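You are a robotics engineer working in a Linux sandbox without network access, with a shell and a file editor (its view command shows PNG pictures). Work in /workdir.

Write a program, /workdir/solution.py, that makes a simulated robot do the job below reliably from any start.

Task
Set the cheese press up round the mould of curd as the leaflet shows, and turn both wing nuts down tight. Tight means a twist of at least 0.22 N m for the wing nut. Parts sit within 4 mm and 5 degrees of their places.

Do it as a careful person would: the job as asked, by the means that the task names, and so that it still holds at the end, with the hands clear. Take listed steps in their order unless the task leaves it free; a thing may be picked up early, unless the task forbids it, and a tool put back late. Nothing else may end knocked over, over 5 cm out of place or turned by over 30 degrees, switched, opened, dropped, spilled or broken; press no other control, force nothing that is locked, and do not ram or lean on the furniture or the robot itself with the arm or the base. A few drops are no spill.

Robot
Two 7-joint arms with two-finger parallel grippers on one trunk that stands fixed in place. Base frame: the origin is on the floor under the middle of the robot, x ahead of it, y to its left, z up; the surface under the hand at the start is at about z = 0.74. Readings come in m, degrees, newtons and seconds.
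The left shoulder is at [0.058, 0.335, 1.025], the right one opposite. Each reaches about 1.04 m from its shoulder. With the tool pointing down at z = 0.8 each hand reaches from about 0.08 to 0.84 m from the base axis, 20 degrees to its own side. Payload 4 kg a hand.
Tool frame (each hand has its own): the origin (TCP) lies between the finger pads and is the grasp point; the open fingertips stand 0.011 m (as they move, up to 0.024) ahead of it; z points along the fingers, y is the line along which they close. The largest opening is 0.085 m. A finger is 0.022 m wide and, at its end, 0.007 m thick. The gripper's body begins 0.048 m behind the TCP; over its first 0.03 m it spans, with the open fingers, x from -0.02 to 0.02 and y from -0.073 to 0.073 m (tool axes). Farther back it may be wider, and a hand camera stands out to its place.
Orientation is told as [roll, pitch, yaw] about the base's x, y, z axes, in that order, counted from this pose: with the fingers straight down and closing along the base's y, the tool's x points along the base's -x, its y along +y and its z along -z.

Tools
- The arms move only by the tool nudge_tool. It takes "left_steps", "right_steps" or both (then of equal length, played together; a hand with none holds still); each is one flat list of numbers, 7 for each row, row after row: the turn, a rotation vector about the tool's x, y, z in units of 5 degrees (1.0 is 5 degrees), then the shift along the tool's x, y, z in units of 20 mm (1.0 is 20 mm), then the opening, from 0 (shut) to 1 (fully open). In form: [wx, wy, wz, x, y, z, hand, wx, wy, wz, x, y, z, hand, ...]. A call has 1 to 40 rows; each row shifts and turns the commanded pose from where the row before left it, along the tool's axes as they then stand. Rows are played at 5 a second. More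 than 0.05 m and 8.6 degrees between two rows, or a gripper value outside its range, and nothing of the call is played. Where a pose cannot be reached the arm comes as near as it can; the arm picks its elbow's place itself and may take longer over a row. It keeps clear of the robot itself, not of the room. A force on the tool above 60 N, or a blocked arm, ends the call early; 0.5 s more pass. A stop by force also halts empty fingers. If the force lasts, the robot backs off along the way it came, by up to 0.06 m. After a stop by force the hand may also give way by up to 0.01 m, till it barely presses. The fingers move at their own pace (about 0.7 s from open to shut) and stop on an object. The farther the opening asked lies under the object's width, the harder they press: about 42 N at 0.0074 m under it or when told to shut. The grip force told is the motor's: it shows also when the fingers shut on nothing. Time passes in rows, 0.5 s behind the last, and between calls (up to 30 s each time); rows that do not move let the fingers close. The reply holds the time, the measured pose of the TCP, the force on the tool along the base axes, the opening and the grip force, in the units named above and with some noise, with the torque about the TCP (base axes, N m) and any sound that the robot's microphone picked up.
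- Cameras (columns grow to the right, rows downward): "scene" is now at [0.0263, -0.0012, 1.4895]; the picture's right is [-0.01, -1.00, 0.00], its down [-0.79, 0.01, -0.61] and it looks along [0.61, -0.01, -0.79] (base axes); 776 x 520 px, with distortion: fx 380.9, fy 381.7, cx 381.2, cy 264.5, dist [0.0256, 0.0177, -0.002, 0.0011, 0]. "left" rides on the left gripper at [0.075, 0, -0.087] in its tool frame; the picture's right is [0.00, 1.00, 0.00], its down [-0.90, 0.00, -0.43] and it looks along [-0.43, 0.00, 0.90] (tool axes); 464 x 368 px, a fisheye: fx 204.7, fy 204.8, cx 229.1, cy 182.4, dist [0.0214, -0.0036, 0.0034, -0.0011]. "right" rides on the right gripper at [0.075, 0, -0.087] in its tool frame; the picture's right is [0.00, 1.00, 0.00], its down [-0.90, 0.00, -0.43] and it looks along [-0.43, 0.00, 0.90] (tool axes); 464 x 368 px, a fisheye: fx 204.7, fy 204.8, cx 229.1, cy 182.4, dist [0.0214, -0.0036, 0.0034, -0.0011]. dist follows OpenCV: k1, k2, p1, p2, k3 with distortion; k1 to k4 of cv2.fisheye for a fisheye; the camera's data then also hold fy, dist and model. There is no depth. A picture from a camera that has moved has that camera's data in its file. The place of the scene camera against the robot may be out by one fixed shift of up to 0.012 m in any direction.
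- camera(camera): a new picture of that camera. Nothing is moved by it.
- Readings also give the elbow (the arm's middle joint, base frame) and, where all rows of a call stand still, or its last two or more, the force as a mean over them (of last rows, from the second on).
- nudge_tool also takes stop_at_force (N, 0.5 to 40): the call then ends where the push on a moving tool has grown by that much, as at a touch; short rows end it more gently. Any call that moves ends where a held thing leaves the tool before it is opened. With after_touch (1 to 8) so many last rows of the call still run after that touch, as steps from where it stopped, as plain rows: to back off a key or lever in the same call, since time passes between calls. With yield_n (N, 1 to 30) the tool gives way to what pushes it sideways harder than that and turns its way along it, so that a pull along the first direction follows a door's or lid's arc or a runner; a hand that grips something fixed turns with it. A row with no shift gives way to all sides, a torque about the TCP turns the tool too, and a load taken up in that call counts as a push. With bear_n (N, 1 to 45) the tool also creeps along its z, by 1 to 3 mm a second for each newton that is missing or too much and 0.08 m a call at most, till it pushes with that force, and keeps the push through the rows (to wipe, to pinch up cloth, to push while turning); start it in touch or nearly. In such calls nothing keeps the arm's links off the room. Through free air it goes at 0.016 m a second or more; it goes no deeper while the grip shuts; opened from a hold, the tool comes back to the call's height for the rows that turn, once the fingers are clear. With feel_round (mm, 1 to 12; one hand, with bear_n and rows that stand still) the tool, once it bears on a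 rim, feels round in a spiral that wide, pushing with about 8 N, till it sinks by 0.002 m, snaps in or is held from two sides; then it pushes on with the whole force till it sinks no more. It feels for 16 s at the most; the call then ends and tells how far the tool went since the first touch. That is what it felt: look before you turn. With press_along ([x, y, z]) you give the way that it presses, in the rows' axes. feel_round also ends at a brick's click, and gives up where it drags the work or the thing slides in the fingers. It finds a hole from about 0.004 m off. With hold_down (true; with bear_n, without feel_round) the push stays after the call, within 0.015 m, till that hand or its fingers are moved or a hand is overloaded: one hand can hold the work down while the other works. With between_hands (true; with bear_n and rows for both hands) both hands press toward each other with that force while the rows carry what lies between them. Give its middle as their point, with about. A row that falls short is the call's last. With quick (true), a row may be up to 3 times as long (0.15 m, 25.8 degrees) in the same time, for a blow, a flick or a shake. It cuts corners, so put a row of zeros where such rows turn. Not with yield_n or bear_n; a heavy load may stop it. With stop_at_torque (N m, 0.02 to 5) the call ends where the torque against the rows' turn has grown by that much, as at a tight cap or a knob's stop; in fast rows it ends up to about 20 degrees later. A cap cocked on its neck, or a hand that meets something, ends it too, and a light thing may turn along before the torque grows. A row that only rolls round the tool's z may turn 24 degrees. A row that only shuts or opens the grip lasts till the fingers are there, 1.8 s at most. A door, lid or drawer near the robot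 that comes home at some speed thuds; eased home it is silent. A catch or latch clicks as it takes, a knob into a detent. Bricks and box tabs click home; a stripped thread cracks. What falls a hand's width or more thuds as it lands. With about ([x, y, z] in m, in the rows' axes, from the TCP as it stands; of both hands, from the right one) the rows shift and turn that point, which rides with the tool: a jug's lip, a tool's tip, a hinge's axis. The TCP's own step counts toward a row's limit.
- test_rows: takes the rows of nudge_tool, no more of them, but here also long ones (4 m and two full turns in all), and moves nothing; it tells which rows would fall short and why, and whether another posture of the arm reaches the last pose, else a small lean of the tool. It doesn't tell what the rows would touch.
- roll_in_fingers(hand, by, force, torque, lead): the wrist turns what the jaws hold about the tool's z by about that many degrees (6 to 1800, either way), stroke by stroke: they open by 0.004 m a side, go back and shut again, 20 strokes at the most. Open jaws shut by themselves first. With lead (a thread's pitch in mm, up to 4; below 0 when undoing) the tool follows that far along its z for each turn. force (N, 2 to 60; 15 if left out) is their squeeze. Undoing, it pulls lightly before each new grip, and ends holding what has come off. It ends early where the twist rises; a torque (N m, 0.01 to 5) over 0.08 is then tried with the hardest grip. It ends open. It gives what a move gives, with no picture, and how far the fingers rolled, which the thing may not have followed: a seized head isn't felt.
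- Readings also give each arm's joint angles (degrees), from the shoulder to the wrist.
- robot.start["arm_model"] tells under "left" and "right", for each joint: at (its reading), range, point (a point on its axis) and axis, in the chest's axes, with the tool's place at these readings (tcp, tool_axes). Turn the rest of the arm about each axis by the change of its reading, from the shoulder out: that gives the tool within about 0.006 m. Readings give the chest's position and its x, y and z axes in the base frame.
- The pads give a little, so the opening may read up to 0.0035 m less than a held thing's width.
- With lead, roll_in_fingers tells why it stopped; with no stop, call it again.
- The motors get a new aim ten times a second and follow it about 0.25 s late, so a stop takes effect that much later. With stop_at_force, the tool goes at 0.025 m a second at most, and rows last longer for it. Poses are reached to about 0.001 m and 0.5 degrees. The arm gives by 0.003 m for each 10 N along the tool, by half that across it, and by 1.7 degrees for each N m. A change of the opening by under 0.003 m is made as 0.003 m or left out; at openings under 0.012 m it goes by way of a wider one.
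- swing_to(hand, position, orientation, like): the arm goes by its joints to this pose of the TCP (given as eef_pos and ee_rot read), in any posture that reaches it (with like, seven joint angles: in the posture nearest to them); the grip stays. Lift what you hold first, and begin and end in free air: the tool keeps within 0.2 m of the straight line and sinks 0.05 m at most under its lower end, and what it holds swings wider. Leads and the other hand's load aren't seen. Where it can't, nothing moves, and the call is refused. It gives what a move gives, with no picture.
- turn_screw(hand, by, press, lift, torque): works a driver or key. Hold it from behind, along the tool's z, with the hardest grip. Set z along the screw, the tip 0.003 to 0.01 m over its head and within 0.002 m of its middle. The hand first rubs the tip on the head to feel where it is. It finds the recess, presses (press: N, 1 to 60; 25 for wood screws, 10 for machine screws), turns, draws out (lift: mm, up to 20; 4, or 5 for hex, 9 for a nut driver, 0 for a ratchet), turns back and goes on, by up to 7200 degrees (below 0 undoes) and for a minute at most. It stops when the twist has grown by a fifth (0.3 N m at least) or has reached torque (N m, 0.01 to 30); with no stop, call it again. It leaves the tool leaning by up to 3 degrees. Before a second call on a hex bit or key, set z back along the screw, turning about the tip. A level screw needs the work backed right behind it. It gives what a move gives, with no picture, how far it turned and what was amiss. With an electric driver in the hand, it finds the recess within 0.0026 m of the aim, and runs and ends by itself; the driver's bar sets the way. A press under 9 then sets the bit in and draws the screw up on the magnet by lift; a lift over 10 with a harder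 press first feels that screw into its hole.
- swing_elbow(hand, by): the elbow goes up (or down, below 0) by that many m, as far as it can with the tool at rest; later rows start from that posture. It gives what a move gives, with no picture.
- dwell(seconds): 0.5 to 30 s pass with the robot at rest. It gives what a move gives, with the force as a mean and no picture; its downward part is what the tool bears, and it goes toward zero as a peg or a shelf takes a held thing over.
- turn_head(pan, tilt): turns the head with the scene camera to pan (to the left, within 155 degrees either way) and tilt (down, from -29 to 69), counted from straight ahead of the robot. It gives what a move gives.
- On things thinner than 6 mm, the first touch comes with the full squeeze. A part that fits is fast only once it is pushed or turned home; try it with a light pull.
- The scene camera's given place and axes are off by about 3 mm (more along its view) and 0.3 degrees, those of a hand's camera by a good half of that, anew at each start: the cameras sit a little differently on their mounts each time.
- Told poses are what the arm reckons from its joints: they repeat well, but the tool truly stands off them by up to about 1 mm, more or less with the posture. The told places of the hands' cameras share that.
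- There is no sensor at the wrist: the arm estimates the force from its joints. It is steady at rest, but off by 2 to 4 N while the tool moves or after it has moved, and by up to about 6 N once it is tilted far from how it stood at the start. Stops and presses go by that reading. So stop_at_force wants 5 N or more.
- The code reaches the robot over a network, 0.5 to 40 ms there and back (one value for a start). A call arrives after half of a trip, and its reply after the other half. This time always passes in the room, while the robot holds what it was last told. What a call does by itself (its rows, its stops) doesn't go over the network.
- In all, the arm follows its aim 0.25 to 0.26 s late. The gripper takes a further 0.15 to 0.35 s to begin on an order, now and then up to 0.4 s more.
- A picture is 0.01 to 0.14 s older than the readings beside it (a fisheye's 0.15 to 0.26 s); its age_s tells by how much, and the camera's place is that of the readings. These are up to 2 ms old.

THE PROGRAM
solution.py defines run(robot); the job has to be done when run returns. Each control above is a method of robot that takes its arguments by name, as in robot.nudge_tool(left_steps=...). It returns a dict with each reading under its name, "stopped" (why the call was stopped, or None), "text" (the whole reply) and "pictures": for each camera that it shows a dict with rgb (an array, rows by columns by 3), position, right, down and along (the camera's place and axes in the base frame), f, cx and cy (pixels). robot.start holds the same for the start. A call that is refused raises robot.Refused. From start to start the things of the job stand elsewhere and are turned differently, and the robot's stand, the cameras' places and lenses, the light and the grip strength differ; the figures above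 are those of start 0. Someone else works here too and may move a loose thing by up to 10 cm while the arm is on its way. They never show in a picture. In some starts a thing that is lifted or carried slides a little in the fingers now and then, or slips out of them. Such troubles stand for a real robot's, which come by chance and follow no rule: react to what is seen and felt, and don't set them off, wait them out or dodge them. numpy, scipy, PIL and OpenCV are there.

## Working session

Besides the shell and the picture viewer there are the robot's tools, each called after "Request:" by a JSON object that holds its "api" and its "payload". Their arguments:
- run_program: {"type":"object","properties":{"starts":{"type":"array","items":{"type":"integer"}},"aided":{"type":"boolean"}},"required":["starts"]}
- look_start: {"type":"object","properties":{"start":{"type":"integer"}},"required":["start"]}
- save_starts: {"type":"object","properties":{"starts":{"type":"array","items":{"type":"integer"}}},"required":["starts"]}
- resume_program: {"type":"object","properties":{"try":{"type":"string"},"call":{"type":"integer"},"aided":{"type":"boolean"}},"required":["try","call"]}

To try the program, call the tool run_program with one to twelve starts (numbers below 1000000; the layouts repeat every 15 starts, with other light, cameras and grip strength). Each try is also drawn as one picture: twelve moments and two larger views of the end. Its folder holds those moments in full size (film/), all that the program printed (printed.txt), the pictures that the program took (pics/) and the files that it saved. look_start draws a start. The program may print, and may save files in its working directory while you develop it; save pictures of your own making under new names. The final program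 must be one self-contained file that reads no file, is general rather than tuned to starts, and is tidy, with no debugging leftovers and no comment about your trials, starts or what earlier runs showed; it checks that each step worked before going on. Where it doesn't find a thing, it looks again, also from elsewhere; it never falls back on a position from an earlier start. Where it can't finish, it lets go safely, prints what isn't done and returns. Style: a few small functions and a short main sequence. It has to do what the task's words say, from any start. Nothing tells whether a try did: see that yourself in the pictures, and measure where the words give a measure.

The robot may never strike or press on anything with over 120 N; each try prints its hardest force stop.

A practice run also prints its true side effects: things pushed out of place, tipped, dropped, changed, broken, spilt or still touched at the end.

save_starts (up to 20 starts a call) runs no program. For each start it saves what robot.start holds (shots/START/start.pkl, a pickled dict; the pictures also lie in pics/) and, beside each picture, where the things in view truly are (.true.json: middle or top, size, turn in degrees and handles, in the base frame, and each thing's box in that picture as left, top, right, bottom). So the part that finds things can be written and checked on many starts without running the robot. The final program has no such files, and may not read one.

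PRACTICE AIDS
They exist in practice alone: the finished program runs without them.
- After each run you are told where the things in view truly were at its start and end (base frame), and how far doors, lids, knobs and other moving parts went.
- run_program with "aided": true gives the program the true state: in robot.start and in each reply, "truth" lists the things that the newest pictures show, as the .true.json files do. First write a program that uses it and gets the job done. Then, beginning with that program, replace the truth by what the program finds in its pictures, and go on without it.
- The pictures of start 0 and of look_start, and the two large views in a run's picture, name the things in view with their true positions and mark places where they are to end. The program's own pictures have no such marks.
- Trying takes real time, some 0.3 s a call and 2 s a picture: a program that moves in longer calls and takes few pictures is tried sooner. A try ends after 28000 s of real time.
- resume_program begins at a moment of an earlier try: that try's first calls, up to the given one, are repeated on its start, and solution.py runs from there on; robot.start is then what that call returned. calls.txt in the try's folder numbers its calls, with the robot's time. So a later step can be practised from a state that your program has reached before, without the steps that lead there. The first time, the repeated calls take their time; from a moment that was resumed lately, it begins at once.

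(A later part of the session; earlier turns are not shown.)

```bash
cd /workdir && cat src/c0_outline.py src/c_parts.py src/d_view.py
```

```text
# ---------------------------------------------------------------- outlines
# An outline is an array of points, each with its tangent and the way that the surface beside it faces.

def ring(radius, z, outward=0.0, upward=1.0, x=0.0):
    out = level(np.linspace(0, 360, int(20 + 1200 * radius), endpoint=False))
    return np.stack([radius * out + [x, 0, z], np.cross(UP, out), outward * out + upward * UP], 1)


def path(corners, z, step=0.001, foot=False):
    """Straight edges from corner to corner, anticlockwise."""
    rows = []
    for a, b in zip(corners, corners[1:]):
        a, b = np.array([*a, z]), np.array([*b, z])
        count = int(np.ceil(np.linalg.norm(b - a) / step))
        face = np.cross(unit(b - a), UP) - 0.15 * UP if foot else UP
        rows += [(a + (b - a) * (k + 0.5) / count, unit(b - a), face) for k in range(count)]
    return np.array(rows)


def line(start, end, face, count):
    start, end = np.array(start), np.array(end)
    return np.array([(point, unit(end - start), face) for point in np.linspace(start, end, count + 2)[1:-1]])


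def rectangle(x, y, z, step, foot=False):
    return path([(x, y), (-x, y), (-x, -y), (x, -y), (x, y)], z, step, foot)


def drum(radius, height, *rings):
    return np.vstack([ring(radius, height), ring(radius, 0, 1, -0.0015 / height), *rings])


def cup(radius, inner, height):
    """Only those edges of a thin wall that stand against something else."""
    return np.vstack([ring(radius, height, -1, 0.0015 / height), ring(inner, height, 1, 0),
                      ring(radius, 0, 1, -0.0015 / height)])


def bar(width, height):
    return np.vstack([rectangle(0.1079, width / 2, height, 0.004), rectangle(0.1079, width / 2, 0, 0.004, foot=True),
                      ring(0.0051, height, x=ROD_SPAN), ring(0.0051, height, x=-ROD_SPAN)])


def mirrored(outline, signs):
    return np.vstack([outline, outline * signs])


def carried(outline, frame):
    outline = outline @ frame[:3, :3].T
    outline[:, 0] += frame[:3, 3]
    return outline


WING = np.array([(-7.2, 8.3), (-5, 16), (4, 20.5), (11, 19), (11, 12.5), (1.5, 8.3)]) / 1000
LYING_NUT_OUTLINE = mirrored(np.vstack([path(WING, 0.0103), path([(-0.011, 0.008), (-0.011, 0)], 0.014),
                                        path([(0.0005, 0.007), (0.0005, 0)], 0.014)]), [1, -1, 1])
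NUT_FOOT = carried(np.vstack([ring(0.008, 0), ring(0.0045, 0)]), pose([-0.011, 0, 0], 0, -90))
TIPPED_NUT_OUTLINE = carried(np.vstack([mirrored(path(WING, 0.002), [1, -1, 1]), NUT_FOOT]), pose(UP * 0.0074, 0, 33))
WING_EDGES = np.vstack([line((0.0083, 0.0018, 0.0125), (0.0125, 0.0018, 0.022), (-1, 0, 0.45), 6),
                        line((0.0125, 0.0018, 0.022), (0.019, 0.0018, 0.022), UP, 7),
                        line((0.019, 0.0018, 0.022), (0.0205, 0.0018, 0.015), (1, 0, 0.2), 3),
                        line((0.019, 0, 0.022), (0.019, 0.0018, 0.022), UP, 2)])
NUT_OUTLINE = np.vstack([ring(0.0077, 0.0115), ring(0.0046, 0.0115), ring(0.0044, 0, -1, 0.05),
                         mirrored(mirrored(WING_EDGES, [1, -1, 1]), [-1, 1, 1])])
COLLAR_OUTLINE = drum(0.0106, 0.009, ring(0.0046, 0, -1, 0.05), ring(0.0049, 0.009, 1, -0.05))
SPRING_OUTLINE = drum(0.009, 0.031, ring(0.0059, 0.031), ring(0.0059, 0.002, -1, -0.05))
COILS = [line((x, -0.006, 0.017), (x, 0.006, 0.017), UP, 6) for x in np.arange(-5, 6) * 0.0027]
LYING_SPRING_OUTLINE = np.vstack([rectangle(0.016, 0.009, 0.009, 0.0015), *COILS])
DISH_OUTLINE = np.vstack([ring(0.0638, 0.020), ring(0.0606, 0.020)])
BOARD_OUTLINE = rectangle(0.1145, 0.0795, BOARD - TABLE - 0.002, 0.004)
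PAD_EDGES = np.array([[(9, 43, 11.4), (-11, 43, 11.4)], [(-11, 43, 10.4), (-11, 43, -21.6)],
                      [(11, 44, 9.4), (11, 44, -22.6)], [(11, 49.6, -0.6), (11, 49.6, -22.6)],
                      [(11, 44, -26.4), (11, 49.6, -26.4)], [(11, 43, 8), (11, 49.6, 8)]]) / 1000
OPEN_PADS_OUTLINE = mirrored(np.vstack([line(*edge, -UP, 16) for edge in PAD_EDGES]), [1, -1, 1])


# ---------------------------------------------------------------- parts and plans

@dataclass(eq=False)
class Kind:
    """A sort of part. Its frame lies in the middle of its foot, x along its length."""
    name: str
    outline: np.ndarray
    radius: float
    height: float
    tint: tuple = None          # log red/green, log green/blue and log brightness, against the table; None is steel
    count: int = 1
    length: float = 0.0         # half the length of a part that is not round
    symmetry: int = 15          # a turn by so many degrees changes nothing
    seat: float = 0.0           # the height of its foot in the finished press
    entry: float = ROD_TIP      # the height at which its foot would strike something if it came down amiss
    width: float = 0.0          # what the fingers close on
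    across: float = 0.0         # the same crosswise, for a part that may have to be brought nearer
    leeway: float = 0.004       # by how much a good grip may differ from the width
    bite: float = 0.0012        # the height of the fingertips over its foot
    gap: float = 0.020          # how much wider the fingers open
    grips: tuple = ((0, 0),)
    heading: int = 0            # the way that the fingers lean, in its frame
    tilts: tuple = (25, 12, 37, 48)
    least: float = 0.38         # the least score of a true sighting
    stood: np.ndarray = None    # for a part on its side: its frame when it has been stood up on the origin


@dataclass(eq=False)
class Part:
    kind: Kind
    frame: np.ndarray
    score: float = 1.0

    @property
    def place(self):
        return self.frame[:3, 3]


def on_side(kind):
    """A round part that has fallen over."""
    half, radius = kind.height / 2, kind.radius
    return Kind(kind.name, rectangle(half, radius, radius, 0.0015), max(half, radius), 2 * radius, symmetry=180,
                width=kind.width, across=kind.height, bite=0.0015, tilts=(-30, -38, 0, 25, 40),
                stood=pose([0, 0, max(half, 0.011)], 0, -90) @ pose([0, 0, -radius]))


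BASE = Kind('press base', BOARD_OUTLINE, 0.080, 0.030, (0.26, 0.30, 0.45), length=0.115, symmetry=180, least=0.33)
ROD = Kind('rod', ring(0.0032, ROD_TIP - TABLE), 0.005, ROD_TIP - TABLE)
DISH = Kind('whey dish', DISH_OUTLINE, 0.064, 0.020, (-0.51, -0.48, -0.1),
            seat=BOARD, entry=BOARD + 0.012, width=0.003, bite=0.009, gap=0.013,
            grips=((0, 0.0622), (0, -0.0622)), tilts=(15, 28, 40))
MOULD = Kind('cheese mould', cup(0.0482, 0.0455, 0.060), 0.048, 0.060, (0.07, 0.18, 0.6),
             seat=BOARD + 0.004, entry=BOARD + 0.020, width=0.003, bite=0.042, gap=0.016,
             grips=((0, 0.0467), (0, -0.0467)), tilts=(15, 28, 40))
DISC = Kind('pressing disc', drum(0.0442, 0.008, ring(0.0093, 0.031)), 0.044, 0.031, (0.17, 0.68, 0.5),
            seat=BOARD + 0.038, entry=BOARD + 0.064, width=0.020, bite=0.013)
BLOCK = Kind('pusher block', drum(0.0205, 0.036), 0.021, 0.036, (0.97, 0.24, -0.5),
             seat=BOARD + 0.048, entry=BOARD + 0.069, width=0.041, bite=0.012)
WOOD_BAR = Kind('wooden bar', bar(0.0336, 0.018), 0.017, 0.018, (0.32, 0.19, -0.25), length=0.108, symmetry=180,
                seat=BOARD + 0.084, width=0.034, bite=0.003, tilts=(20, 10), least=0.32)
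SPRING = Kind('spring', SPRING_OUTLINE, 0.0095, 0.032, (-0.54, 0.49, -0.85), count=2,
              seat=BOARD + 0.102, width=0.019, bite=0.012, least=0.3)
METAL_BAR = Kind('metal bar', bar(0.0273, 0.010), 0.014, 0.010, length=0.108, symmetry=180,
                 seat=BOARD + 0.134, width=0.028, tilts=(20, 10, 30))
COLLAR = Kind('brass collar', COLLAR_OUTLINE, 0.0105, 0.009, (0.27, 0.7, -0.3), count=2,
              seat=BOARD + 0.144, width=0.021)
NUT = Kind('wing nut', NUT_OUTLINE, 0.0083, 0.022, count=2, length=0.021, symmetry=180,
           seat=BOARD + 0.160, width=0.0166, across=0.041, bite=0.002, tilts=(20, 10, 30))
ORDER = [DISH, MOULD, DISC, BLOCK, WOOD_BAR, SPRING, METAL_BAR, COLLAR, NUT]
LYING_NUT = replace(on_side(NUT), outline=LYING_NUT_OUTLINE, radius=0.021, symmetry=360, width=0.042,
                    across=0.016, bite=-0.0012, gap=0.016, grips=((0.003, 0),))
LYING = {SPRING: [replace(on_side(SPRING), outline=LYING_SPRING_OUTLINE)], COLLAR: [on_side(COLLAR)],
         NUT: [LYING_NUT, replace(LYING_NUT, outline=TIPPED_NUT_OUTLINE)]}

AWKWARD, IMPOSSIBLE = 14, 300       # costs of a plan
CAMERA = [0.075, 0, -0.087]
FINGER = np.array([[0.006, 0.004, -0.005, 0.005], [-0.006, 0.004, -0.005, 0.005],
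                   [0.0, 0.009, -0.025, 0.012], [0.0, 0.018, -0.050, 0.015]])
BODY = np.array([[0, 0.05, -0.068, 0.022], [0, -0.05, -0.068, 0.022], [0, 0, -0.07, 0.024], [0, 0, -0.11, 0.042],
                 [0, 0, -0.16, 0.047], [0, 0, -0.21, 0.047], [0, 0, -0.26, 0.047], [0, 0, -0.31, 0.05],
                 [0.075, 0, -0.10, 0.026], [0.05, 0.025, -0.165, 0.03], [0.05, -0.025, -0.165, 0.03]])


def hold_at(point, heading, tilt, width):
    """The tool over a point, with the fingers' lowest corner at the point's height."""
    tool, lean = tool_pose([0, 0, 0], heading, tilt), np.sin(np.radians(tilt))
    end = apply(tool, [-0.014 * lean, 0, fingertip(width)])
    return shifted(tool, point + UP * (0.011 - 0.014 * abs(lean)) * abs(lean) - end)


def holds(kind):
    """The ways to hold a part, as tool poses in its frame; the favoured ones come first."""
    leans = [(kind.heading, tilt) for tilt in kind.tilts]
    if kind.stood is not None:
        leans = [(180, 60), (180, 52)] + leans + [(180, tilt) for tilt in (0, 25, 40)]
    return [(hold_at(np.array([*grip, kind.bite]), heading, tilt, kind.width), 0.4 * rank + heading % 180 / 10)
            for rank, (heading, tilt) in enumerate(leans) for grip in kind.grips]


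def fetching(kind):
    """A kind as it may be held only to be brought nearer: from any side, and with the hand leaning far out."""
    lengthwise = replace(kind, gap=0.024, tilts=(25, 35, 45, 0, 55), stood=None)
    crosswise = replace(lengthwise, width=kind.across, leeway=0.008, bite=0.003, grips=((0, 0),))
    return [replace(way, heading=heading) for way, heading in zip([lengthwise, crosswise] * 2, (0, 90, 180, 270))]


def spins(frame, step):
    return [frame @ pose(yaw=yaw) for yaw in range(0, 360, step)]


def posts(part):
    """A part as upright cylinders: rows of x, y, radius, top."""
    kind = part.kind
    end = max(kind.length - kind.radius, 0)
    return [[*apply(part.frame, [x, 0, 0])[:2], kind.radius, part.place[2] + kind.height]
            for x in np.linspace(-end, end, 1 + 2 * int(end / 0.012))]


def bulk(part):
    """Points whose hull holds a part."""
    points = part.kind.outline[:, 0]
    return apply(part.frame, np.vstack([points, points * [1, 1, 0]]))


def lookout(kind, goal, hold):
    """The tool's pose for the last look at a part's place; for a rod, with the camera over its tip."""
    ahead, aside = apply(hold, CAMERA)[0], (0, 0)
    if kind.length > 0.05:
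        aside = ROD_SPAN - ahead, np.copysign(kind.radius + 0.011, -goal[0, 1])
    elif kind.entry == ROD_TIP:
        aside = -max(ahead, kind.radius + 0.018, kind.length + 0.014), 0
    return goal @ pose([*aside, kind.entry + 0.012 - kind.seat]) @ hold


def hover(tool):
    """From where the hand's camera sees what the tool is about to take."""
    return shifted(tool @ pose([0, 0, -0.04]), UP * 0.04)


def crowding(tool, opening, obstacles):
    """How near the hand comes to the obstacles and the table (0 is well clear)."""
    finger = FINGER + [0, opening / 2, fingertip(opening), 0]
    balls = np.vstack([BODY, finger, finger * [1, -1, 1, 1]])
    centres = apply(tool, balls[:, :3])
    aside = np.linalg.norm(centres[:, None, :2] - obstacles[:, :2], axis=-1) - obstacles[:, 2]
    clear = np.hypot(np.maximum(aside, 0), np.maximum(centres[:, 2:] - obstacles[:, 3], 0)).min(1)
    clear[:len(BODY)] = np.minimum(clear, centres[:, 2] - TABLE)[:len(BODY)]
    return beyond(0.014, clear - balls[:, 3], 0.004).sum()


def overlook(arms, place, obstacles):
    """The arm and its tool's pose for a look straight down on a place: from close by, if there is room."""
    choices = []
    for arm, heading, (height, dislike) in product(arms, range(0, 360, 30), [(0.02, 0), (0.2, 50)]):
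        tool = hover(tool_pose(place + UP * height, heading, 25))
        choices.append((crowding(tool, OPEN, obstacles) + arm.best_posture(tool)[1] + dislike, arm, tool))
    return min(choices, key=lambda choice: choice[0])[1:]


@dataclass
class Plan:
    """How a part is moved: the hold is the tool's pose in the part's frame."""
    cost: float
    kind: Kind
    arm: Arm
    hold: np.ndarray
    source: np.ndarray
    goal: np.ndarray


def end_cost(arm, kind, hold, frame, opening, obstacles):
    """How awkward or cramped it is to take or leave a part in a frame, and how often that has failed."""
    others = obstacles[(np.linalg.norm(obstacles[:, :2] - frame[:2, 3], axis=1) > 0.006)
                       & (obstacles[:, 3] > frame[2, 3] + 0.002)]
    before = lookout(kind, frame, hold) if frame[2, 3] > BOARD - 0.001 else shifted(frame @ hold, UP * 0.03)
    failures = sum(np.linalg.norm((frame @ hold - tool) * [1, 1, 1, 5]) < 0.15 for tool in arm.failed_grips)
    return 12 * failures + max(crowding(tool, opening, others) + arm.best_posture(tool)[1]
                               for tool in (frame @ hold, before))


def plan_move(arms, kinds, frame, goals, obstacles):
    """Chooses the arm, the hold and the turn of a part at both ends."""
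    best = Plan(IMPOSSIBLE, *[None] * 5)
    for arm, kind in product(arms, kinds):
        sources = spins(frame, kind.symmetry)
        for hold, liking in holds(kind):
            take = [liking + end_cost(arm, kind, hold, end, kind.width + kind.gap, obstacles) for end in sources]
            if goals and min(take) < best.cost:
                put = [end_cost(arm, kind, hold, end, kind.width + 0.008, obstacles) for end in goals]
                if min(take) + min(put) < best.cost:
                    best = Plan(min(take) + min(put), kind, arm, hold, sources[np.argmin(take)], goals[np.argmin(put)])
    return best


# ---------------------------------------------------------------- pictures

class View:
    """A picture with its camera's model, corrected for the error of its mount."""

    def __init__(self, picture, tool=None, mount_error=None):
        self.picture, self.tool = picture, tool
        self.rgb = picture['rgb'].astype(np.float32)
        self.clear = np.ones(self.rgb.shape[:2], np.float32)
        self.mount(mount_error)

    def hide(self, points):
        """Leaves out the part of the picture that a convex thing covers."""
        blot(self.clear, self.project(points), 1)

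    def without(self, parts):
        view = copy(self)
        view.clear = self.clear.copy()
        for part in parts:
            view.hide(bulk(part))
        return view

    def hide_hand(self, opening):
        y, z = opening / 2, fingertip(opening)
        pad = [(y + 0.001, z), (y + 0.008, z), (y + 0.014, z - 0.012), (y + 0.016, z - 0.04), (y + 0.001, z - 0.04)]
        link = [(y + 0.002, z - 0.038), (y + 0.016, z - 0.032), (y + 0.03, z - 0.045), (0.07, -0.085), (0.006, -0.085)]
        body = [(0.0, -0.05), (0.04, -0.05), (0.06, -0.1), (0.0, -0.1)]
        for side in (1, -1):
            for half, corners in ((0.011, pad), (0.015, link), (0.018, body)):
                self.hide(apply(self.tool, [(x, side * y, z) for x in (-half, half) for y, z in corners]))
        rows, columns = np.indices(self.clear.shape)
        self.clear[np.hypot(columns - self.picture['cx'], rows - self.picture['cy']) > 1.07 * self.picture['f']] = 0

    def mount(self, error):
        left, _, right = np.linalg.svd([self.picture[axis] for axis in ('right', 'down', 'along')])
        self.axes, self.centre = left @ right, np.array(self.picture['position'])
        if error is not None:
            self.centre = self.centre + self.tool[:3, :3] @ error[:3]
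            self.axes = Rotation.from_rotvec(self.tool[:3, :3] @ error[3:]).apply(self.axes)
        return self

    def project(self, points):
        p = self.picture
        x, y, z = np.moveaxis((points - self.centre) @ self.axes.T, -1, 0)
        if p['model'] == 'fisheye':
            radius = np.hypot(x, y) + 1e-12
            angle = np.arctan2(radius, z)
            scale = angle * np.polyval([*p['dist'][::-1], 1], angle ** 2) / radius
            u, v = x * scale, y * scale
        else:
            k1, k2, p1, p2, k3 = p['dist']
            x, y = x / np.maximum(z, 1e-3), y / np.maximum(z, 1e-3)
            r2 = x * x + y * y
            scale = np.polyval([k3, k2, k1, 1], np.minimum(r2, 3))
            u = x * scale + 2 * p1 * x * y + p2 * (r2 + 2 * x * x)
            v = y * scale + 2 * p2 * x * y + p1 * (r2 + 2 * y * y)
        return np.stack([u * p['f'] + p['cx'], v * p['fy'] + p['cy']], -1) - 0.5

    @cached_property
    def edges(self):
        """The colour gradients' tensor at twice the picture's size, on a scale that ignores the exposure."""
        image = cv2.resize(np.sqrt(self.rgb + 8), None, fx=2, fy=2, interpolation=cv2.INTER_CUBIC)
        image = cv2.GaussianBlur(image / np.sqrt(np.percentile(self.rgb, 70) + 8), (0, 0), 1.2)
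        gx, gy = (cv2.Sobel(image, cv2.CV_32F, *d, scale=0.25) for d in ((1, 0), (0, 1)))
        return np.stack([(gx * gx).mean(-1), (gx * gy).mean(-1), (gy * gy).mean(-1)], -1)

    def edge_strength(self, pixels, normals):
        """How sharply the picture changes along the normals, less what it does across them."""
        xx, xy, yy = np.moveaxis(sample(self.edges, 2 * pixels + 0.5), -1, 0)
        along = xx * normals[..., 0] ** 2 + 2 * xy * normals[..., 0] * normals[..., 1] + yy * normals[..., 1] ** 2
        return np.maximum(np.sqrt(np.abs(along)) - np.sqrt(np.abs(xx + yy - along)), 0) * sample(self.clear, pixels)

    def trace(self, outline, frame):
        """The points of an outline that face the camera, and their normals in the picture."""
        points = apply(frame, outline[:, 0])
        tangents, faces = (outline[:, k] @ frame[:3, :3].T for k in (1, 2))
        shown = np.sum(faces * (self.centre - points), 1) > 0
        along = self.project(points + 1e-4 * tangents) - self.project(points)
        return outline[shown, 0], unit(along[shown, ::-1] * [1, -1])

    def match(self, outline, frame, shifts=np.zeros((1, 3))):
        """How well an outline lies on the picture's edges (0 to 1), for each of some small shifts."""
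        points, normals = self.trace(outline, frame)
        pixels = self.project(apply(frame, points) + 1e-4 * np.eye(4, 3)[:, None])
        pixels = np.float32(pixels[3] + np.tensordot(shifts, (pixels[:3] - pixels[3]) / 1e-4, 1))
        strength = self.edge_strength(pixels, np.float32(normals))
        seen = np.maximum(sample(self.clear, pixels).sum(1), 0.2 * len(points))
        return np.sum(strength / (strength + 0.04), 1) / seen

    def shows(self, outline, frame):
        """The share of an outline that is in plain view."""
        return sample(self.clear, self.project(apply(frame, outline[None, :, 0]))).mean()

    def nearest_edges(self, outline, frame, reach):
        """For the points of an outline: the edge found within reach pixels, and its weight."""
        points, normals = self.trace(outline, frame)
        pixels, steps = self.project(apply(frame, points)), np.arange(-reach, reach + 0.01, 0.125)
        strength = self.edge_strength(pixels[:, None] + steps[:, None] * normals[:, None], normals[:, None])
        peaks = np.zeros_like(strength)
        peaks[:, 1:-1] = strength[:, 1:-1] * (strength[:, 1:-1] >= np.maximum(strength[:, 2:], strength[:, :-2]))
        best = (peaks * np.exp(-(steps / reach) ** 2)).argmax(1)
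        height = peaks[np.arange(len(best)), best]
        return points, normals, pixels + steps[best, None] * normals, height / (height + 0.04)


def sample(image, pixels):
    pixels = np.clip(pixels, -9, 9999).astype(np.float32)
    return cv2.remap(image, pixels[..., 0], pixels[..., 1], cv2.INTER_LINEAR)


def blot(image, points, margin):
    hull = cv2.convexHull(np.int32(np.round(points)))
    cv2.fillConvexPoly(image, hull, 0.0)
    cv2.polylines(image, [hull], True, 0.0, 2 * margin)


def adjust(scene, doubt, start):
    """Least squares on edges. scene(x) gives a view, an outline and its frame; doubt is the usual size of each x."""
    doubt = np.array(doubt, float)
    x = np.divide(start, doubt, out=0 * doubt, where=doubt > 0)
    for reach in (2.0, 1.4, 1.0):
        view, outline, frame = scene(x * doubt)
        points, normals, edges, weights = view.nearest_edges(outline, frame, reach)

        def misfit(x):
            view, _, frame = scene(x * doubt)
            errors = weights * np.sum((view.project(apply(frame, points)) - edges) * normals, 1) / (0.2 * reach)
            return np.r_[softened(errors) / 2, 2 * softened(x / 2)]

        x = least_squares(misfit, x, max_nfev=15).x
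    return x * doubt


def softened(errors):
    return np.sign(errors) * np.sqrt(np.log1p(errors ** 2))


def fit(view, outline, frame, reach, doubt, turns=((0, 0, 0),)):
    """Lays an outline on the picture: within reach of a frame along its axes, and near one of some turns of it."""
    pixel = np.linalg.norm(frame[:3, 3] - view.centre) / view.picture['f']
    steps = pixel, pixel, 0.0015
    grids = [np.arange(-int(far / step), int(far / step) + 1) * step for far, step in zip(reach, steps)]
    shifts = np.stack(np.meshgrid(*grids), -1).reshape(-1, 3)
    changes = np.array([[*shift, *turn] for turn in np.radians(turns) for shift in shifts])
    matches = np.concatenate([view.match(outline, moved(frame, [0, 0, 0, *turn]), shifts @ frame[:3, :3].T)
                              for turn in np.radians(turns)])
    unlikely = np.sum(softened(changes / (np.array(doubt) + 1e-9) / 2) ** 2, 1)
    start = changes[(matches - 0.02 * unlikely).argmax()]
    frame = moved(frame, adjust(lambda x: (view, outline, moved(frame, x)), doubt, start))
    return frame, view.match(outline, frame)[0]


def fit_flat(view, part, reach, yaws=(0,)):
    """Fits a part that stands level at a known height."""
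    doubt = [reach / 2, reach / 2, 0, 0, 0, np.radians(np.ptp(yaws))]
    return fit(view, part.kind.outline, part.frame, (reach, reach, 0), doubt, [(0, 0, yaw) for yaw in yaws])


def fit_held(view, kind, hold):
    """Fits a part in the fingers, where it may have slid, swung or drooped."""
    grip = apply(hold, [0, 0, 0.016])
    outline = kind.outline - [grip, [0, 0, 0], [0, 0, 0]]
    droops = (-4, -2, 0, 2, 4) if abs(grip[1]) > 0.02 else (0,)
    yaws = (-10, -5, 0, 5, 10) if kind is NUT else (0,)
    doubt = [0.0015, 0.0004, 0.0006, 0.006 * len(droops), 0.012, 0.008 * len(yaws) * (kind.length > 0)]
    frame, match = fit(view, outline, view.tool @ np.linalg.inv(hold) @ pose(grip), (0.008, 0.001, 0.008), doubt,
                       list(product(droops, (-9, -6, -3, 0, 3, 6, 9), yaws)))
    return frame @ pose(-grip), match


def mount_error_of(picture, tool):
    """How far a hand's camera sits off its told place, from where it sees the open finger pads."""
    view = View(picture, tool)
    shifts = np.mgrid[-5:5.1:0.5, -5:5.1:0.5, -7:7.1:1].reshape(3, -1).T / 1000
    rough = np.r_[-shifts[view.match(OPEN_PADS_OUTLINE, tool, shifts @ tool[:3, :3].T).argmax()], 0, 0, 0]
    return rough + adjust(lambda x: (view.mount(rough + x), OPEN_PADS_OUTLINE, tool), [0.002] * 6, np.zeros(6))
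```

```bash
cd /workdir && cat src/e_find.py src/f_bench.py
```

```text
# ---------------------------------------------------------------- finding things

CELL = 0.0025
CELLS = np.dstack(np.meshgrid(np.arange(0.2, 1.2, CELL), np.arange(-0.75, 0.75, CELL), [TABLE], indexing='ij'))


def likeness(tint, nominal):
    """How like a nominal tint the tints are (0 to 1); they may well be paler or deeper."""
    hue, spread = np.array(nominal[:2]), 0.05 + 0.25 * np.hypot(*nominal[:2])
    depth = np.clip(tint[..., :2] @ hue / (hue @ hue), 0.75, 1.25)
    off = (np.sum((tint[..., :2] - depth[..., None] * hue) ** 2, -1) / spread ** 2
           + ((tint[..., 2] - nominal[2]) / (0.3 + 2.2 * spread)) ** 2)
    return 1 / (1 + off ** 2)


def commonest(colours):
    """The middle of those colours that share the commonest hue."""
    logs = np.log(colours[::len(colours) // 500 + 1])
    alike = np.linalg.norm(np.diff(logs)[:, None] - np.diff(logs), axis=-1) < 0.06
    return np.exp(np.median(logs[alike[alike.sum(1).argmax()]], 0))


def blurred(image, metres):
    return cv2.GaussianBlur(np.float32(image), (0, 0), metres / CELL)


def mean_under(shape, image):
    return cv2.filter2D(np.float32(image), -1, np.float32(shape / shape.sum()), borderType=cv2.BORDER_CONSTANT)


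class Chart:
    """What a view shows of the table, laid out flat, in colours measured against the table's own."""

    def __init__(self, view, middle, known):
        self.view = view
        near = np.linalg.norm(CELLS[..., :2] - view.centre[:2], axis=-1) < 1.7 * (view.centre[2] - TABLE)
        window = ndimage.find_objects(near.astype(int))[0]
        self.cells = CELLS[window]
        self.offset = self.cells[..., :2] - middle
        self.seen = np.float32(near[window] & (sample(view.clear, view.project(self.cells)) > 0.9))
        for part in known:
            self.claim(part)
        self.table_colour = commonest(self.colours(0)[(self.seen > 0) & self.within(0.2, 0.5)])
        self.flat = self.tint(0.005)
        self.bare = (np.linalg.norm(self.flat[..., :2], axis=-1) < 0.1) & (abs(self.flat[..., 2] + 0.3) < 0.75)

    def within(self, ahead, aside):
        return (abs(self.offset) < [ahead, aside]).all(-1)

    def colours(self, height):
        return blurred(sample(self.view.rgb, self.view.project(self.cells + UP * height)), 0.0015) + 6

    def tint(self, height):
        r, g, b = np.moveaxis(np.log(self.colours(height) / self.table_colour), -1, 0)
        return np.dstack([r - g, g - b, (r + g + b) / 3])

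    def claim(self, part):
        """Leaves out as much of the table as a known part covers."""
        rays = bulk(part) - self.view.centre
        ends = self.view.centre + rays * ((TABLE + 0.005 - self.view.centre[2]) / np.minimum(rays[:, 2:], -0.02))
        blot(self.seen, (ends - self.cells[0, 0])[:, 1::-1] / CELL, 3)

    def tall_things(self):
        """Large bright things behind the press, such as the leaflet, as posts that rise away from their edges."""
        covered = ~self.bare & (self.flat[..., 2] > -0.6) & (self.seen > 0) & (self.offset[..., 0] > 0.08)
        depth = ndimage.distance_transform_edt(ndimage.binary_fill_holes(blurred(covered, 0.008) > 0.45)) * CELL
        depth *= ndimage.maximum_filter(depth, 25) > 0.02
        chosen = ((depth > 0) & (depth < 0.12) & self.within(np.inf, SIDE_ROOM))[::6, ::6]
        places, depth = self.cells[::6, ::6][chosen], depth[::6, ::6][chosen]
        return np.column_stack([places[:, :2], 0.008 + 0 * depth, np.minimum(TABLE + 0.04 + 4 * depth, TABLE + 0.27)])

    def spots(self, kind):
        """The likeliest places for a kind: its colour within its shape, and bare table all round."""
        if kind.tint:
            alike, plain = likeness(self.tint(kind.height / 2), kind.tint), self.bare
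        else:
            contrast = blurred(np.hypot(*np.gradient(self.flat[..., 2])) * self.seen, 0.005)
            grey = np.linalg.norm(blurred(self.flat, 0.004)[..., :2] - 0.04, axis=-1) < 0.12
            alike, plain = grey * np.clip(contrast / 0.05 - 0.3, 0, 1), self.bare & (contrast < 0.05)
        alike, plain = alike * self.seen, np.where(self.seen, plain, 0.7)
        long = kind.length > 0.05
        radius, margin = kind.radius if long or kind.tint else 0.016, 0.012 + 0.5 * kind.height
        reach = int((np.hypot(kind.length, radius) + margin) / CELL) + 4
        x, y = np.mgrid[-reach:reach + 1, -reach:reach + 1] * CELL
        yaws, scores = np.arange(0, 180, 6 if long else 180), []
        for c, s, _ in level(yaws):
            out = (np.maximum(abs(c * x + s * y) - kind.length, abs(c * y - s * x) - radius) if long
                   else np.hypot(x, y) - radius)
            scores.append(mean_under(out < 0, alike) * mean_under(abs(out - margin) < 0.005, plain))
        score, turn = np.max(scores, 0), np.argmax(scores, 0)
        smooth = blurred(score, kind.height / 4)
        peaks = (smooth == ndimage.maximum_filter(smooth, 21)) & (score > 0.15) & self.within(0.4, SIDE_ROOM - 0.04)
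        found = [Part(kind, pose(self.cells[i, j], yaws[turn[i, j]]), score[i, j]) for i, j in np.argwhere(peaks)]
        return sorted(found, key=lambda part: -part.score)[:2]

    def examine(self, spot):
        """Lays the outline on a spot; the score then tells of both colour and shape."""
        parts = []
        for part in ways_to_lie(spot):
            kind = part.kind
            yaws = np.arange(-9, 10, 1.5) if kind.length > 0.05 else np.arange(0, max(kind.symmetry - 15, 1), 10)
            frame, match = fit_flat(self.view, part, 0.009 + kind.height / 5 + kind.length / 7, yaws)
            in_view = min(1, self.view.shows(kind.outline, frame) / 0.6)
            parts.append(Part(kind, frame, part.score * match * in_view * np.sqrt(spot.score)))
        return max(parts, key=lambda part: part.score)


def ways_to_lie(spot):
    """How a part may lie on a spot: as it should, on its side, or for a bar with one end propped up."""
    kind = spot.kind
    ways = [Part(way, spot.frame) for way in (kind, *LYING.get(kind, ()))]
    if kind in (WOOD_BAR, METAL_BAR):
        ways += [Part(kind, spot.frame @ pose(UP * kind.length * np.sin(np.radians(abs(pitch))), 0, pitch), 0.85)
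                 for pitch in (-13, -9, -5, 5, 9, 13)]
    return ways


def find(charts, kind, expected=None):
    """The best sighting of a kind, or None. Lying where expected counts for more; so does, from afar, the colour."""
    parts = []
    for chart in charts:
        for spot in chart.spots(kind):
            part = chart.examine(spot)
            likely = np.linalg.norm(part.place - expected.place) < 0.015 if expected else spot.score > 0.82
            parts.append(replace(part, score=part.score + 0.15 * likely))
    return max((part for part in parts if part.score > kind.least), key=lambda part: part.score, default=None)


# ---------------------------------------------------------------- what is known of the table

VANTAGES = [(-0.09, 0.23), (-0.05, 0.38), (0.03, 0.12), (-0.15, 0.08)]


class Bench:
    """The press, the loose parts and whatever else stands there. Placed parts are kept in the base's frame."""

    def __init__(self, robot):
        self.robot = robot
        self.arms = [Arm(robot, 'left'), Arm(robot, 'right')]
        self.base, self.in_hand, self.stale, self.vantages = None, None, False, cycle(VANTAGES)
        self.loose, self.placed, self.clutter = [], [], np.zeros((0, 4))

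    def make_way(self, working=None):
        for arm in self.arms:
            if arm is not working:
                arm.park()

    def rods(self):
        return [Part(ROD, self.base @ pose([x, 0, 0])) for x in (ROD_SPAN, -ROD_SPAN)]

    def stack(self):
        return [Part(part.kind, self.base @ part.frame) for part in self.placed]

    def obstacles(self, leaving=None):
        parts = [Part(BASE, self.base), *self.rods(), *self.stack(), *self.loose]
        corners = [[*apply(self.base, [sx * x, sy * y, 0])[:2], radius, top] for sx in (1, -1) for sy in (1, -1)
                   for x, y, radius, top in ((0.095, 0.06, 0.024, BOARD), (0.049, 0.049, 0.003, DISH.entry))]
        walls = [[x, self.base[1, 3] + side * (SIDE_ROOM + 0.1), 0.1, 2.0]
                 for x in np.arange(0.2, 1.1, 0.05) for side in (1, -1)]
        return np.vstack([*(posts(part) for part in parts if part is not leaving), corners, walls, self.clutter])

    def middle(self):
        """The middle of the work: the base, or the table straight ahead until the base is found."""
        return np.array([0.6, 0]) if self.base is None else self.base[:2, 3]

    def chart(self, view, known=()):
        return Chart(view, self.middle(), known)

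    def press(self):
        return [Part(BASE, self.base), *self.rods(), *self.stack()]

    def find_base(self, views):
        """Searches for the base; of its two like ends, keeps the one that it was known by."""
        found = find([self.chart(view) for view in views], BASE)
        if found:
            end = [0, 1, 0, 0] if self.base is None else self.base[:, 0]
            self.base = max(spins(found.frame, 180), key=lambda frame: frame[:, 0] @ end)
        return found

    def sight_base(self, view):
        """Corrects the base's place, if enough of it is in view; gives the correction."""
        view, before = view.without(self.stack()), self.base
        if view.shows(BASE.outline, before) > 0.25:
            frame, match = fit_flat(view, Part(BASE, before), 0.007, np.arange(-3, 3.1))
            if match < 0.45:
                self.stale = True
                raise Trouble('the base is not where it was')
            self.base = frame
        return self.base @ np.linalg.inv(before)

    def survey(self):
        """Finds the base and all loose parts, with the head's camera and both hands', each time from elsewhere."""
        for arm in self.arms:
            arm.opening = OPEN
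        self.make_way()
        scene = View(self.robot.camera(camera='scene')['pictures']['scene'])
        rough = self.find_base([scene])
        views, vantage = [], next(self.vantages)
        for arm in self.arms:
            place = [*self.middle() + np.multiply(vantage, [1, arm.side]), TRAVEL + 0.02]
            arm.travel(arm.lifted(tool_pose(place, 0, 25)))
            views.append(arm.look())
            arm.park()
        exact = self.find_base(views)
        if self.base is None:
            return
        if rough and exact:
            scene.centre = scene.centre + exact.place - rough.place
        charts = [self.chart(view, self.press()) for view in (scene, *views)]
        self.loose, self.stale = [], False
        for kind in ORDER:
            for _ in range(kind.count - sum(part.kind is kind for part in self.placed)):
                part = find(charts, kind)
                if part:
                    self.loose.append(part)
                    for chart in charts:
                        chart.claim(part)
        self.clutter = charts[0].tall_things()

    def locate(self, kind):
        """A loose part of a kind; surveys the table until there is one."""
        for surveys_left in reversed(range(len(VANTAGES) + 1)):
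            parts = [part for part in self.loose if part.kind.name == kind.name]
            if parts:
                return max(parts, key=lambda part: part.score)
            if surveys_left:
                self.survey()
        raise Lost(f'no {kind.name} is to be seen')

    def find_again(self, part, kind, view):
        """Looks for a part from close by, and notes where it is now."""
        self.loose.remove(part)
        seen = find([self.chart(view, self.press() + self.loose)], kind, part)
        if seen:
            self.loose.append(seen)
        return seen

    def seats(self, kind):
        """The frames in which a part may next be set on the press."""
        free = [x for x in ((ROD_SPAN, -ROD_SPAN) if kind.count == 2 else (0,))
                if not any(part.kind is kind and part.place[0] * x > 0 for part in self.placed)]
        return [frame for x in free
                for frame in spins(self.base @ pose([x, 0, kind.seat - TABLE]), 180 if kind.length > 0.05 else 15)]

    def plan(self, part):
        """Plans a part's way to the press, or stands it up if it is on its side, or else takes it to a handy place."""
        obstacles, kind = self.obstacles(part), part.kind
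        goals = self.seats(kind) if kind in ORDER else [frame @ kind.stood for frame in spins(pose(part.place), 15)]
        plan = plan_move(self.arms, [kind], part.frame, goals, obstacles)
        if plan.cost > AWKWARD and kind.across:
            detour = plan_move(self.arms, fetching(kind), part.frame, self.handy_places(obstacles), obstacles)
            plan = detour if detour.cost + AWKWARD < plan.cost else plan
        if plan.cost >= IMPOSSIBLE:
            self.loose.remove(part)
            raise Trouble(f'the {kind.name} is out of reach')
        return plan

    def handy_places(self, obstacles):
        """Free places beside the press, in line with the nearer shoulder, from which a part is easily taken."""
        frames, middle = [], self.base[:3, 3]
        for (x, turn), y in product([(0.70, 0), (0.64, 0), (0.58, 0), (0.57, 180)], (0.25, 0.32, -0.25, -0.32)):
            place = middle + [np.clip(x - middle[0], -0.14, 0.12), y, 0]
            if min(np.linalg.norm(obstacles[:, :2] - place[:2], axis=1) - obstacles[:, 2]) > 0.06:
                frames.append(pose(place, azimuth_of(self.arms[int(y < 0)].shoulder - place) + turn))
        return frames
```

```bash
cd /workdir && cat src/g_work.py src/h_nuts.py
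```

```text
# ---------------------------------------------------------------- moving parts

SEATED = 0.0025, 0.007  # how far above its seat a part may seem to end: in a shallow place, and in a deep one
IN_PLACE = 0.0028


def nearest_spin(part, frame):
    return max(spins(part.frame, part.kind.symmetry), key=lambda spun: spun[:, 0] @ frame[:, 0])


def look_closely(bench, part, kind, arm, tool):
    """Gives the part as seen from a pose near it, unless it has been moved."""
    bench.make_way(arm)
    arm.opening = min(OPEN, part.kind.width + part.kind.gap + 0.02)
    arm.travel(tool)
    seen = bench.find_again(part, kind, arm.look())
    return seen if seen and np.linalg.norm(seen.place - part.place) < 0.012 else None


def look_down(bench, part, kind):
    return look_closely(bench, part, kind, *overlook(bench.arms, part.place, bench.obstacles(part)))


def approach(bench, kind):
    """Brings a hand over a part, and follows the part if it has been moved. Gives it with a plan for it."""
    for _ in range(6):
        part = bench.locate(kind)
        if part.kind is kind:
            plan = bench.plan(part)
            seen = look_closely(bench, part, kind, plan.arm, hover(plan.source @ plan.hold))
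            if seen and seen.kind is kind and nearest_spin(seen, plan.source)[:, 0] @ plan.source[:, 0] > 0.98:
                return seen, replace(plan, source=nearest_spin(seen, plan.source))
            continue
        seen = look_down(bench, part, kind)
        if seen and seen.kind is not kind:
            plan = bench.plan(seen)
            bench.make_way(plan.arm)
            plan.arm.travel(shifted(plan.source @ plan.hold, UP * 0.06))
            return seen, plan
    raise Trouble(f'the {kind.name} is not where it was seen')


def pick_up(bench, plan, frame):
    arm, kind, tool = plan.arm, plan.kind, frame @ plan.hold
    bench.in_hand, arm.opening = plan, kind.width + kind.gap
    arm.move(shifted(tool, UP * 0.035), step=0.015)
    if arm.lower(tool[2, 3]) > 0.003:
        arm.failed_grips.append(tool)
        raise Trouble(f'something is in the way beside the {kind.name}')
    if kind not in ORDER:
        arm.settle(tool)
    arm.grip(0)
    if not arm.has(kind):
        arm.failed_grips.append(tool)
        let_go(bench)
        raise Trouble(f'the fingers missed the {kind.name}')
    arm.rise(TRAVEL if kind in ORDER else LOW_WAYS[0])


def let_go(bench):
    plan, bench.in_hand = bench.in_hand, None
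    plan.arm.grip(min(OPEN, max(plan.arm.width, plan.kind.width) + 0.010))
    plan.arm.rise()


def set_down(bench, frame, obstacles=None):
    """Sets the held part on the table; with obstacles given, it goes there by a low way past them."""
    arm, tool = bench.in_hand.arm, frame @ bench.in_hand.hold
    arm.travel(shifted(tool, UP * 0.03), obstacles)
    arm.lower(tool[2, 3] - 0.001)
    let_go(bench)


def put_back(bench):
    """Empties the hand after trouble."""
    plan = bench.in_hand
    if plan and plan.arm.is_empty():
        let_go(bench)
    elif plan:
        set_down(bench, plan.source)


def sight(bench, plan):
    """Looks at the held part and at its place; gives the tool's pose that brings the one to the other."""
    arm, kind = plan.arm, plan.kind
    view = arm.look()
    if not arm.has(kind):
        raise Trouble(f'the {kind.name} slipped out of the fingers')
    held, _ = fit_held(view, kind, plan.hold)
    view = view.without([Part(kind, held)])
    plan.goal = bench.sight_base(view) @ plan.goal
    tool = plan.goal @ np.linalg.inv(held) @ arm.pose
    if kind.entry == ROD_TIP:
        rod = min(bench.rods(), key=lambda rod: np.linalg.norm(rod.place - view.centre))
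        tip, match = fit(view, ROD.outline, rod.frame, (0.002, 0.002, 0), [0.0007, 0.0007, 0, 0, 0, 0])
        tool = shifted(tool, (tip[:3, 3] - rod.place) * (match > 0.5))
    return tool


def work_in(arm, kind, height):
    """Lowers the held part; where it strikes on a rod, feels round for as long as that helps. Tells if it is home."""
    home = np.clip((kind.entry - kind.seat) / 8, *SEATED)
    short, before = arm.lower(height), np.inf
    while kind.entry == ROD_TIP and home < short < before - 0.002:
        arm.feel_round()
        short, before = arm.lower(height), short
    return short <= home


def insert(bench, plan):
    """Brings the held part into its place. Each try begins well above it, clear of the rods."""
    arm, kind = plan.arm, plan.kind
    depth = kind.entry - kind.seat
    for _ in range(4):
        arm.travel(arm.lifted(lookout(kind, plan.goal, plan.hold)))
        tool = sight(bench, plan)
        arm.move(lookout(kind, plan.goal, np.linalg.inv(plan.goal) @ tool), step=0.015)
        tool = sight(bench, plan)
        arm.move(shifted(tool, UP * (depth + 0.012)), step=0.015)
        arm.settle(shifted(tool, UP * (depth + 0.005)))
        home = work_in(arm, kind, tool[2, 3] + 0.001)
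        if not arm.has(kind):
            raise Trouble(f'the {kind.name} slipped out of the fingers')
        if home:
            return
        arm.move(shifted(arm.aim, UP * (tool[2, 3] + depth + 0.025 - arm.aim[2, 3])), step=0.004)
    raise Trouble(f'the {kind.name} does not go into its place')


def inspect(bench, plan, least):
    """Looks down on the part that was let go; gives its frame."""
    arm, kind = plan.arm, plan.kind
    arm.opening = OPEN
    arm.move(arm.lifted(shifted(arm.aim, (plan.goal[:3, 3] - apply(arm.aim, CAMERA)) * [1, 1, 0])))
    view = arm.look()
    yaws = np.arange(-6, 7) * (5 if kind is NUT else 1) if kind.length else [0]
    frame, match = fit_flat(view, Part(kind, plan.goal), 0.008, yaws)
    if match < least:
        raise Trouble(f'the {kind.name} is not to be seen in its place')
    plan.goal = bench.sight_base(view.without([Part(kind, frame)])) @ plan.goal
    return frame


def deliver(bench, plan):
    """Leaves the held part in its place and gives its frame. One that slips out right above may land there too."""
    least = 0.28
    try:
        insert(bench, plan)
    except Trouble:
        if not plan.arm.is_empty() or np.linalg.norm((plan.goal @ plan.hold - plan.arm.pose)[:2, 3]) > 0.012:
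            raise
        least = 0.42
    let_go(bench)
    return inspect(bench, plan, least)


def mount(bench, plan):
    """Sets the held part on the press; one that is not held in place by a rod is set again if it sits askew."""
    for last in (False, False, True):
        frame = deliver(bench, plan)
        if last or plan.kind.entry == ROD_TIP or np.linalg.norm((frame - plan.goal)[:2, 3]) < IN_PLACE:
            return bench.placed.append(Part(plan.kind, np.linalg.inv(bench.base) @ frame))
        plan.arm.move(plan.arm.lifted(frame @ plan.hold))
        pick_up(bench, plan, frame)


def left_in(frame, part, kind):
    """A part as it is after it has been set down in a frame, where it may have been stood up."""
    if frame[2, 2] > 0.5:
        return Part(part.kind, frame)
    return Part(kind, pose([*apply(frame, UP * kind.radius)[:2], TABLE], azimuth_of(frame[:, 1])))


def install(bench, kind):
    """Fetches one part of a kind and sets it on the press, after standing it up or bringing it nearer if need be."""
    for _ in range(5):
        part, plan = approach(bench, kind)
        pick_up(bench, plan, plan.source)
        bench.loose.remove(part)
        if plan.kind is kind:
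            return mount(bench, plan)
        set_down(bench, plan.goal, bench.obstacles())
        bench.loose.append(left_in(plan.goal, part, kind))
    raise Trouble(f'the {kind.name} does not stay standing')


def persist(step, bench, *arguments):
    """Does a step, and after trouble does it again from empty hands."""
    for left in reversed(range(10)):
        try:
            put_back(bench)
            if bench.stale:
                bench.survey()
            return step(bench, *arguments)
        except Trouble as trouble:
            if not left:
                raise Lost(trouble) from trouble
            print(f'Trying again: {trouble}.')


# ---------------------------------------------------------------- turning the nuts

CLEAR = 0.055           # with the fingers this far apart, the wings pass between them
TIGHT = 0.42            # N m, with room for the error of the arm's estimate


@dataclass
class Gear:
    """A way to drive a nut by its wings, half a turn a stroke."""
    opening: float
    play: float         # degrees by which the wings lag the hand
    pace: float         # degrees a row
    limit: float        # a rise of the torque by so many N m stops the hand
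    strokes: int


SPINNING = Gear(0.022, 39, 15, 0.7, 10)         # along the free thread, with the fingers clear of the hub
TIGHTENING = Gear(0.014, 22, 1.5, 0.35, 20)     # lightly on the hub, so that they cannot snap to and jerk the press


def over_nut(bench, nut):
    """The arm that turns a nut, and its tool's pose in the middle of a stroke."""
    middle = np.r_[apply(bench.base, [np.sign(nut.place[0]) * ROD_SPAN, 0, 0])[:2], NUT.seat + 0.006]
    choices = []
    for arm, lean in product(bench.arms, (0, 3, 6, 8, 10, 12)):
        tool = tool_pose(middle, azimuth_of(middle - arm.shoulder), lean) @ pose([0, 0, 0.009 - fingertip(NUT.width)])
        choices.append((arm.best_posture(tool)[1] + lean ** 2 / 4, arm, tool))
    return min(choices, key=lambda choice: choice[0])[1:]


def straddle(bench, nut):
    """Brings open fingers down on both sides of a nut. Gives the arm and its tool's pose."""
    arm, middle = over_nut(bench, nut)
    bench.make_way(arm)
    arm.opening = CLEAR
    arm.travel(shifted(middle, UP * 0.04))
    middle = bench.sight_base(arm.look()) @ middle
    arm.settle(shifted(middle, UP * 0.012))
    if arm.lower(middle[2, 3]) > 0.003:
        raise Trouble('the fingers do not get round a wing nut')
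    return arm, middle


def turned(frame, middle):
    """How far a frame is turned on from the middle of a stroke."""
    return azimuth_of((np.linalg.inv(middle) @ frame)[:, 0])


def twist(arm, middle, angle):
    """Turns on to an angle. Gives the twist, as the torque's drop when the fingers open, and if it prised them."""
    for _ in range(3):
        if not arm.roll(angle - turned(arm.aim, middle), 1.5):
            break
    arm.rest()
    loaded, prised = arm.moment[2], arm.width > NUT.width + 0.0007 and arm.squeeze > 15
    arm.grip(CLEAR)
    arm.rest()
    return loaded - arm.moment[2], prised


def take_hold(arm, middle, angle, gear):
    """Shuts the fingers at an angle, and takes up the slack of the joints."""
    arm.roll(angle - turned(arm.aim, middle), 23)
    arm.settle(middle @ pose(yaw=angle))
    arm.grip(gear.opening)
    arm.roll(2, 1)


def pull_tight(arm, middle, gear):
    """Turns on by small steps while the nut resists. It is tight once a high twist prises the fingers or recurs."""
    stop, before = turned(arm.aim, middle), 0.0
    for further in (3, 5, 7, 9, 11):
        felt, prised = twist(arm, middle, stop + further)
        if felt > TIGHT and (prised or before > TIGHT):
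            return True
        take_hold(arm, middle, stop + further - 4, gear)
        if further > 3 and felt < 0.15:
            break
        before = felt
    return False


def stroke(arm, middle, gear):
    """Turns to the end of a stroke, or until the nut is tight, which it tells."""
    for _ in range(16):
        left, before = 90 + gear.play / 2 - turned(arm.aim, middle), arm.moment[2]
        if left < 1:
            break
        stopped = arm.roll(min(left, 40 * gear.pace), gear.pace, stop_at_torque=gear.limit)
        if (stopped or arm.moment[2] - before > gear.limit) and pull_tight(arm, middle, gear):
            return True
    return False


def turn_nut(bench, nut, gear):
    """Turns a nut for a gear's number of strokes, or until it is tight. Gives how far it went."""
    arm, middle = straddle(bench, nut)
    first, total = -100 - gear.play / 2, 0.0
    for _ in range(gear.strokes):
        wings = first + (turned(bench.base @ nut.frame, middle) - first) % 180
        take_hold(arm, middle, wings, gear)
        try:
            tight = stroke(arm, middle, gear)
        finally:
            arm.grip(CLEAR)
        total += turned(arm.aim, middle) - gear.play - wings
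        nut.frame = pose(nut.place, turned(arm.aim @ pose(yaw=-gear.play), bench.base))
        if tight:
            break
    arm.rise()
    if gear is TIGHTENING and not tight:
        raise Lost('a wing nut does not get tight')
    return total


def tighten(bench):
    """Runs both nuts down, then tightens them in turn until neither gives."""
    nuts = [part for part in bench.placed if part.kind is NUT]
    for nut in nuts:
        persist(turn_nut, bench, nut, SPINNING)
    gains = [np.inf]
    for nut in nuts[::-1] * 5:
        gains.append(persist(turn_nut, bench, nut, TIGHTENING))
        if max(gains[-2:]) < 15:
            return
    raise Lost('the wing nuts keep giving')


def run(robot):
    bench = Bench(robot)
    steps = [kind for kind in ORDER for _ in range(kind.count)]
    try:
        for kind in steps:
            persist(install, bench, kind)
        tighten(bench)
        print('The press is set up and both wing nuts are tight.')
    except (Lost, robot.Refused) as failure:
        undone = [f'placing the {kind.name}' for kind in steps[len(bench.placed):]] + ['tightening the wing nuts']
        print(f'Stopped because {failure}. Not done: {", ".join(undone)}.')
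    finally:
        with suppress(Trouble, Lost, robot.Refused):
            put_back(bench)
            bench.make_way()
```

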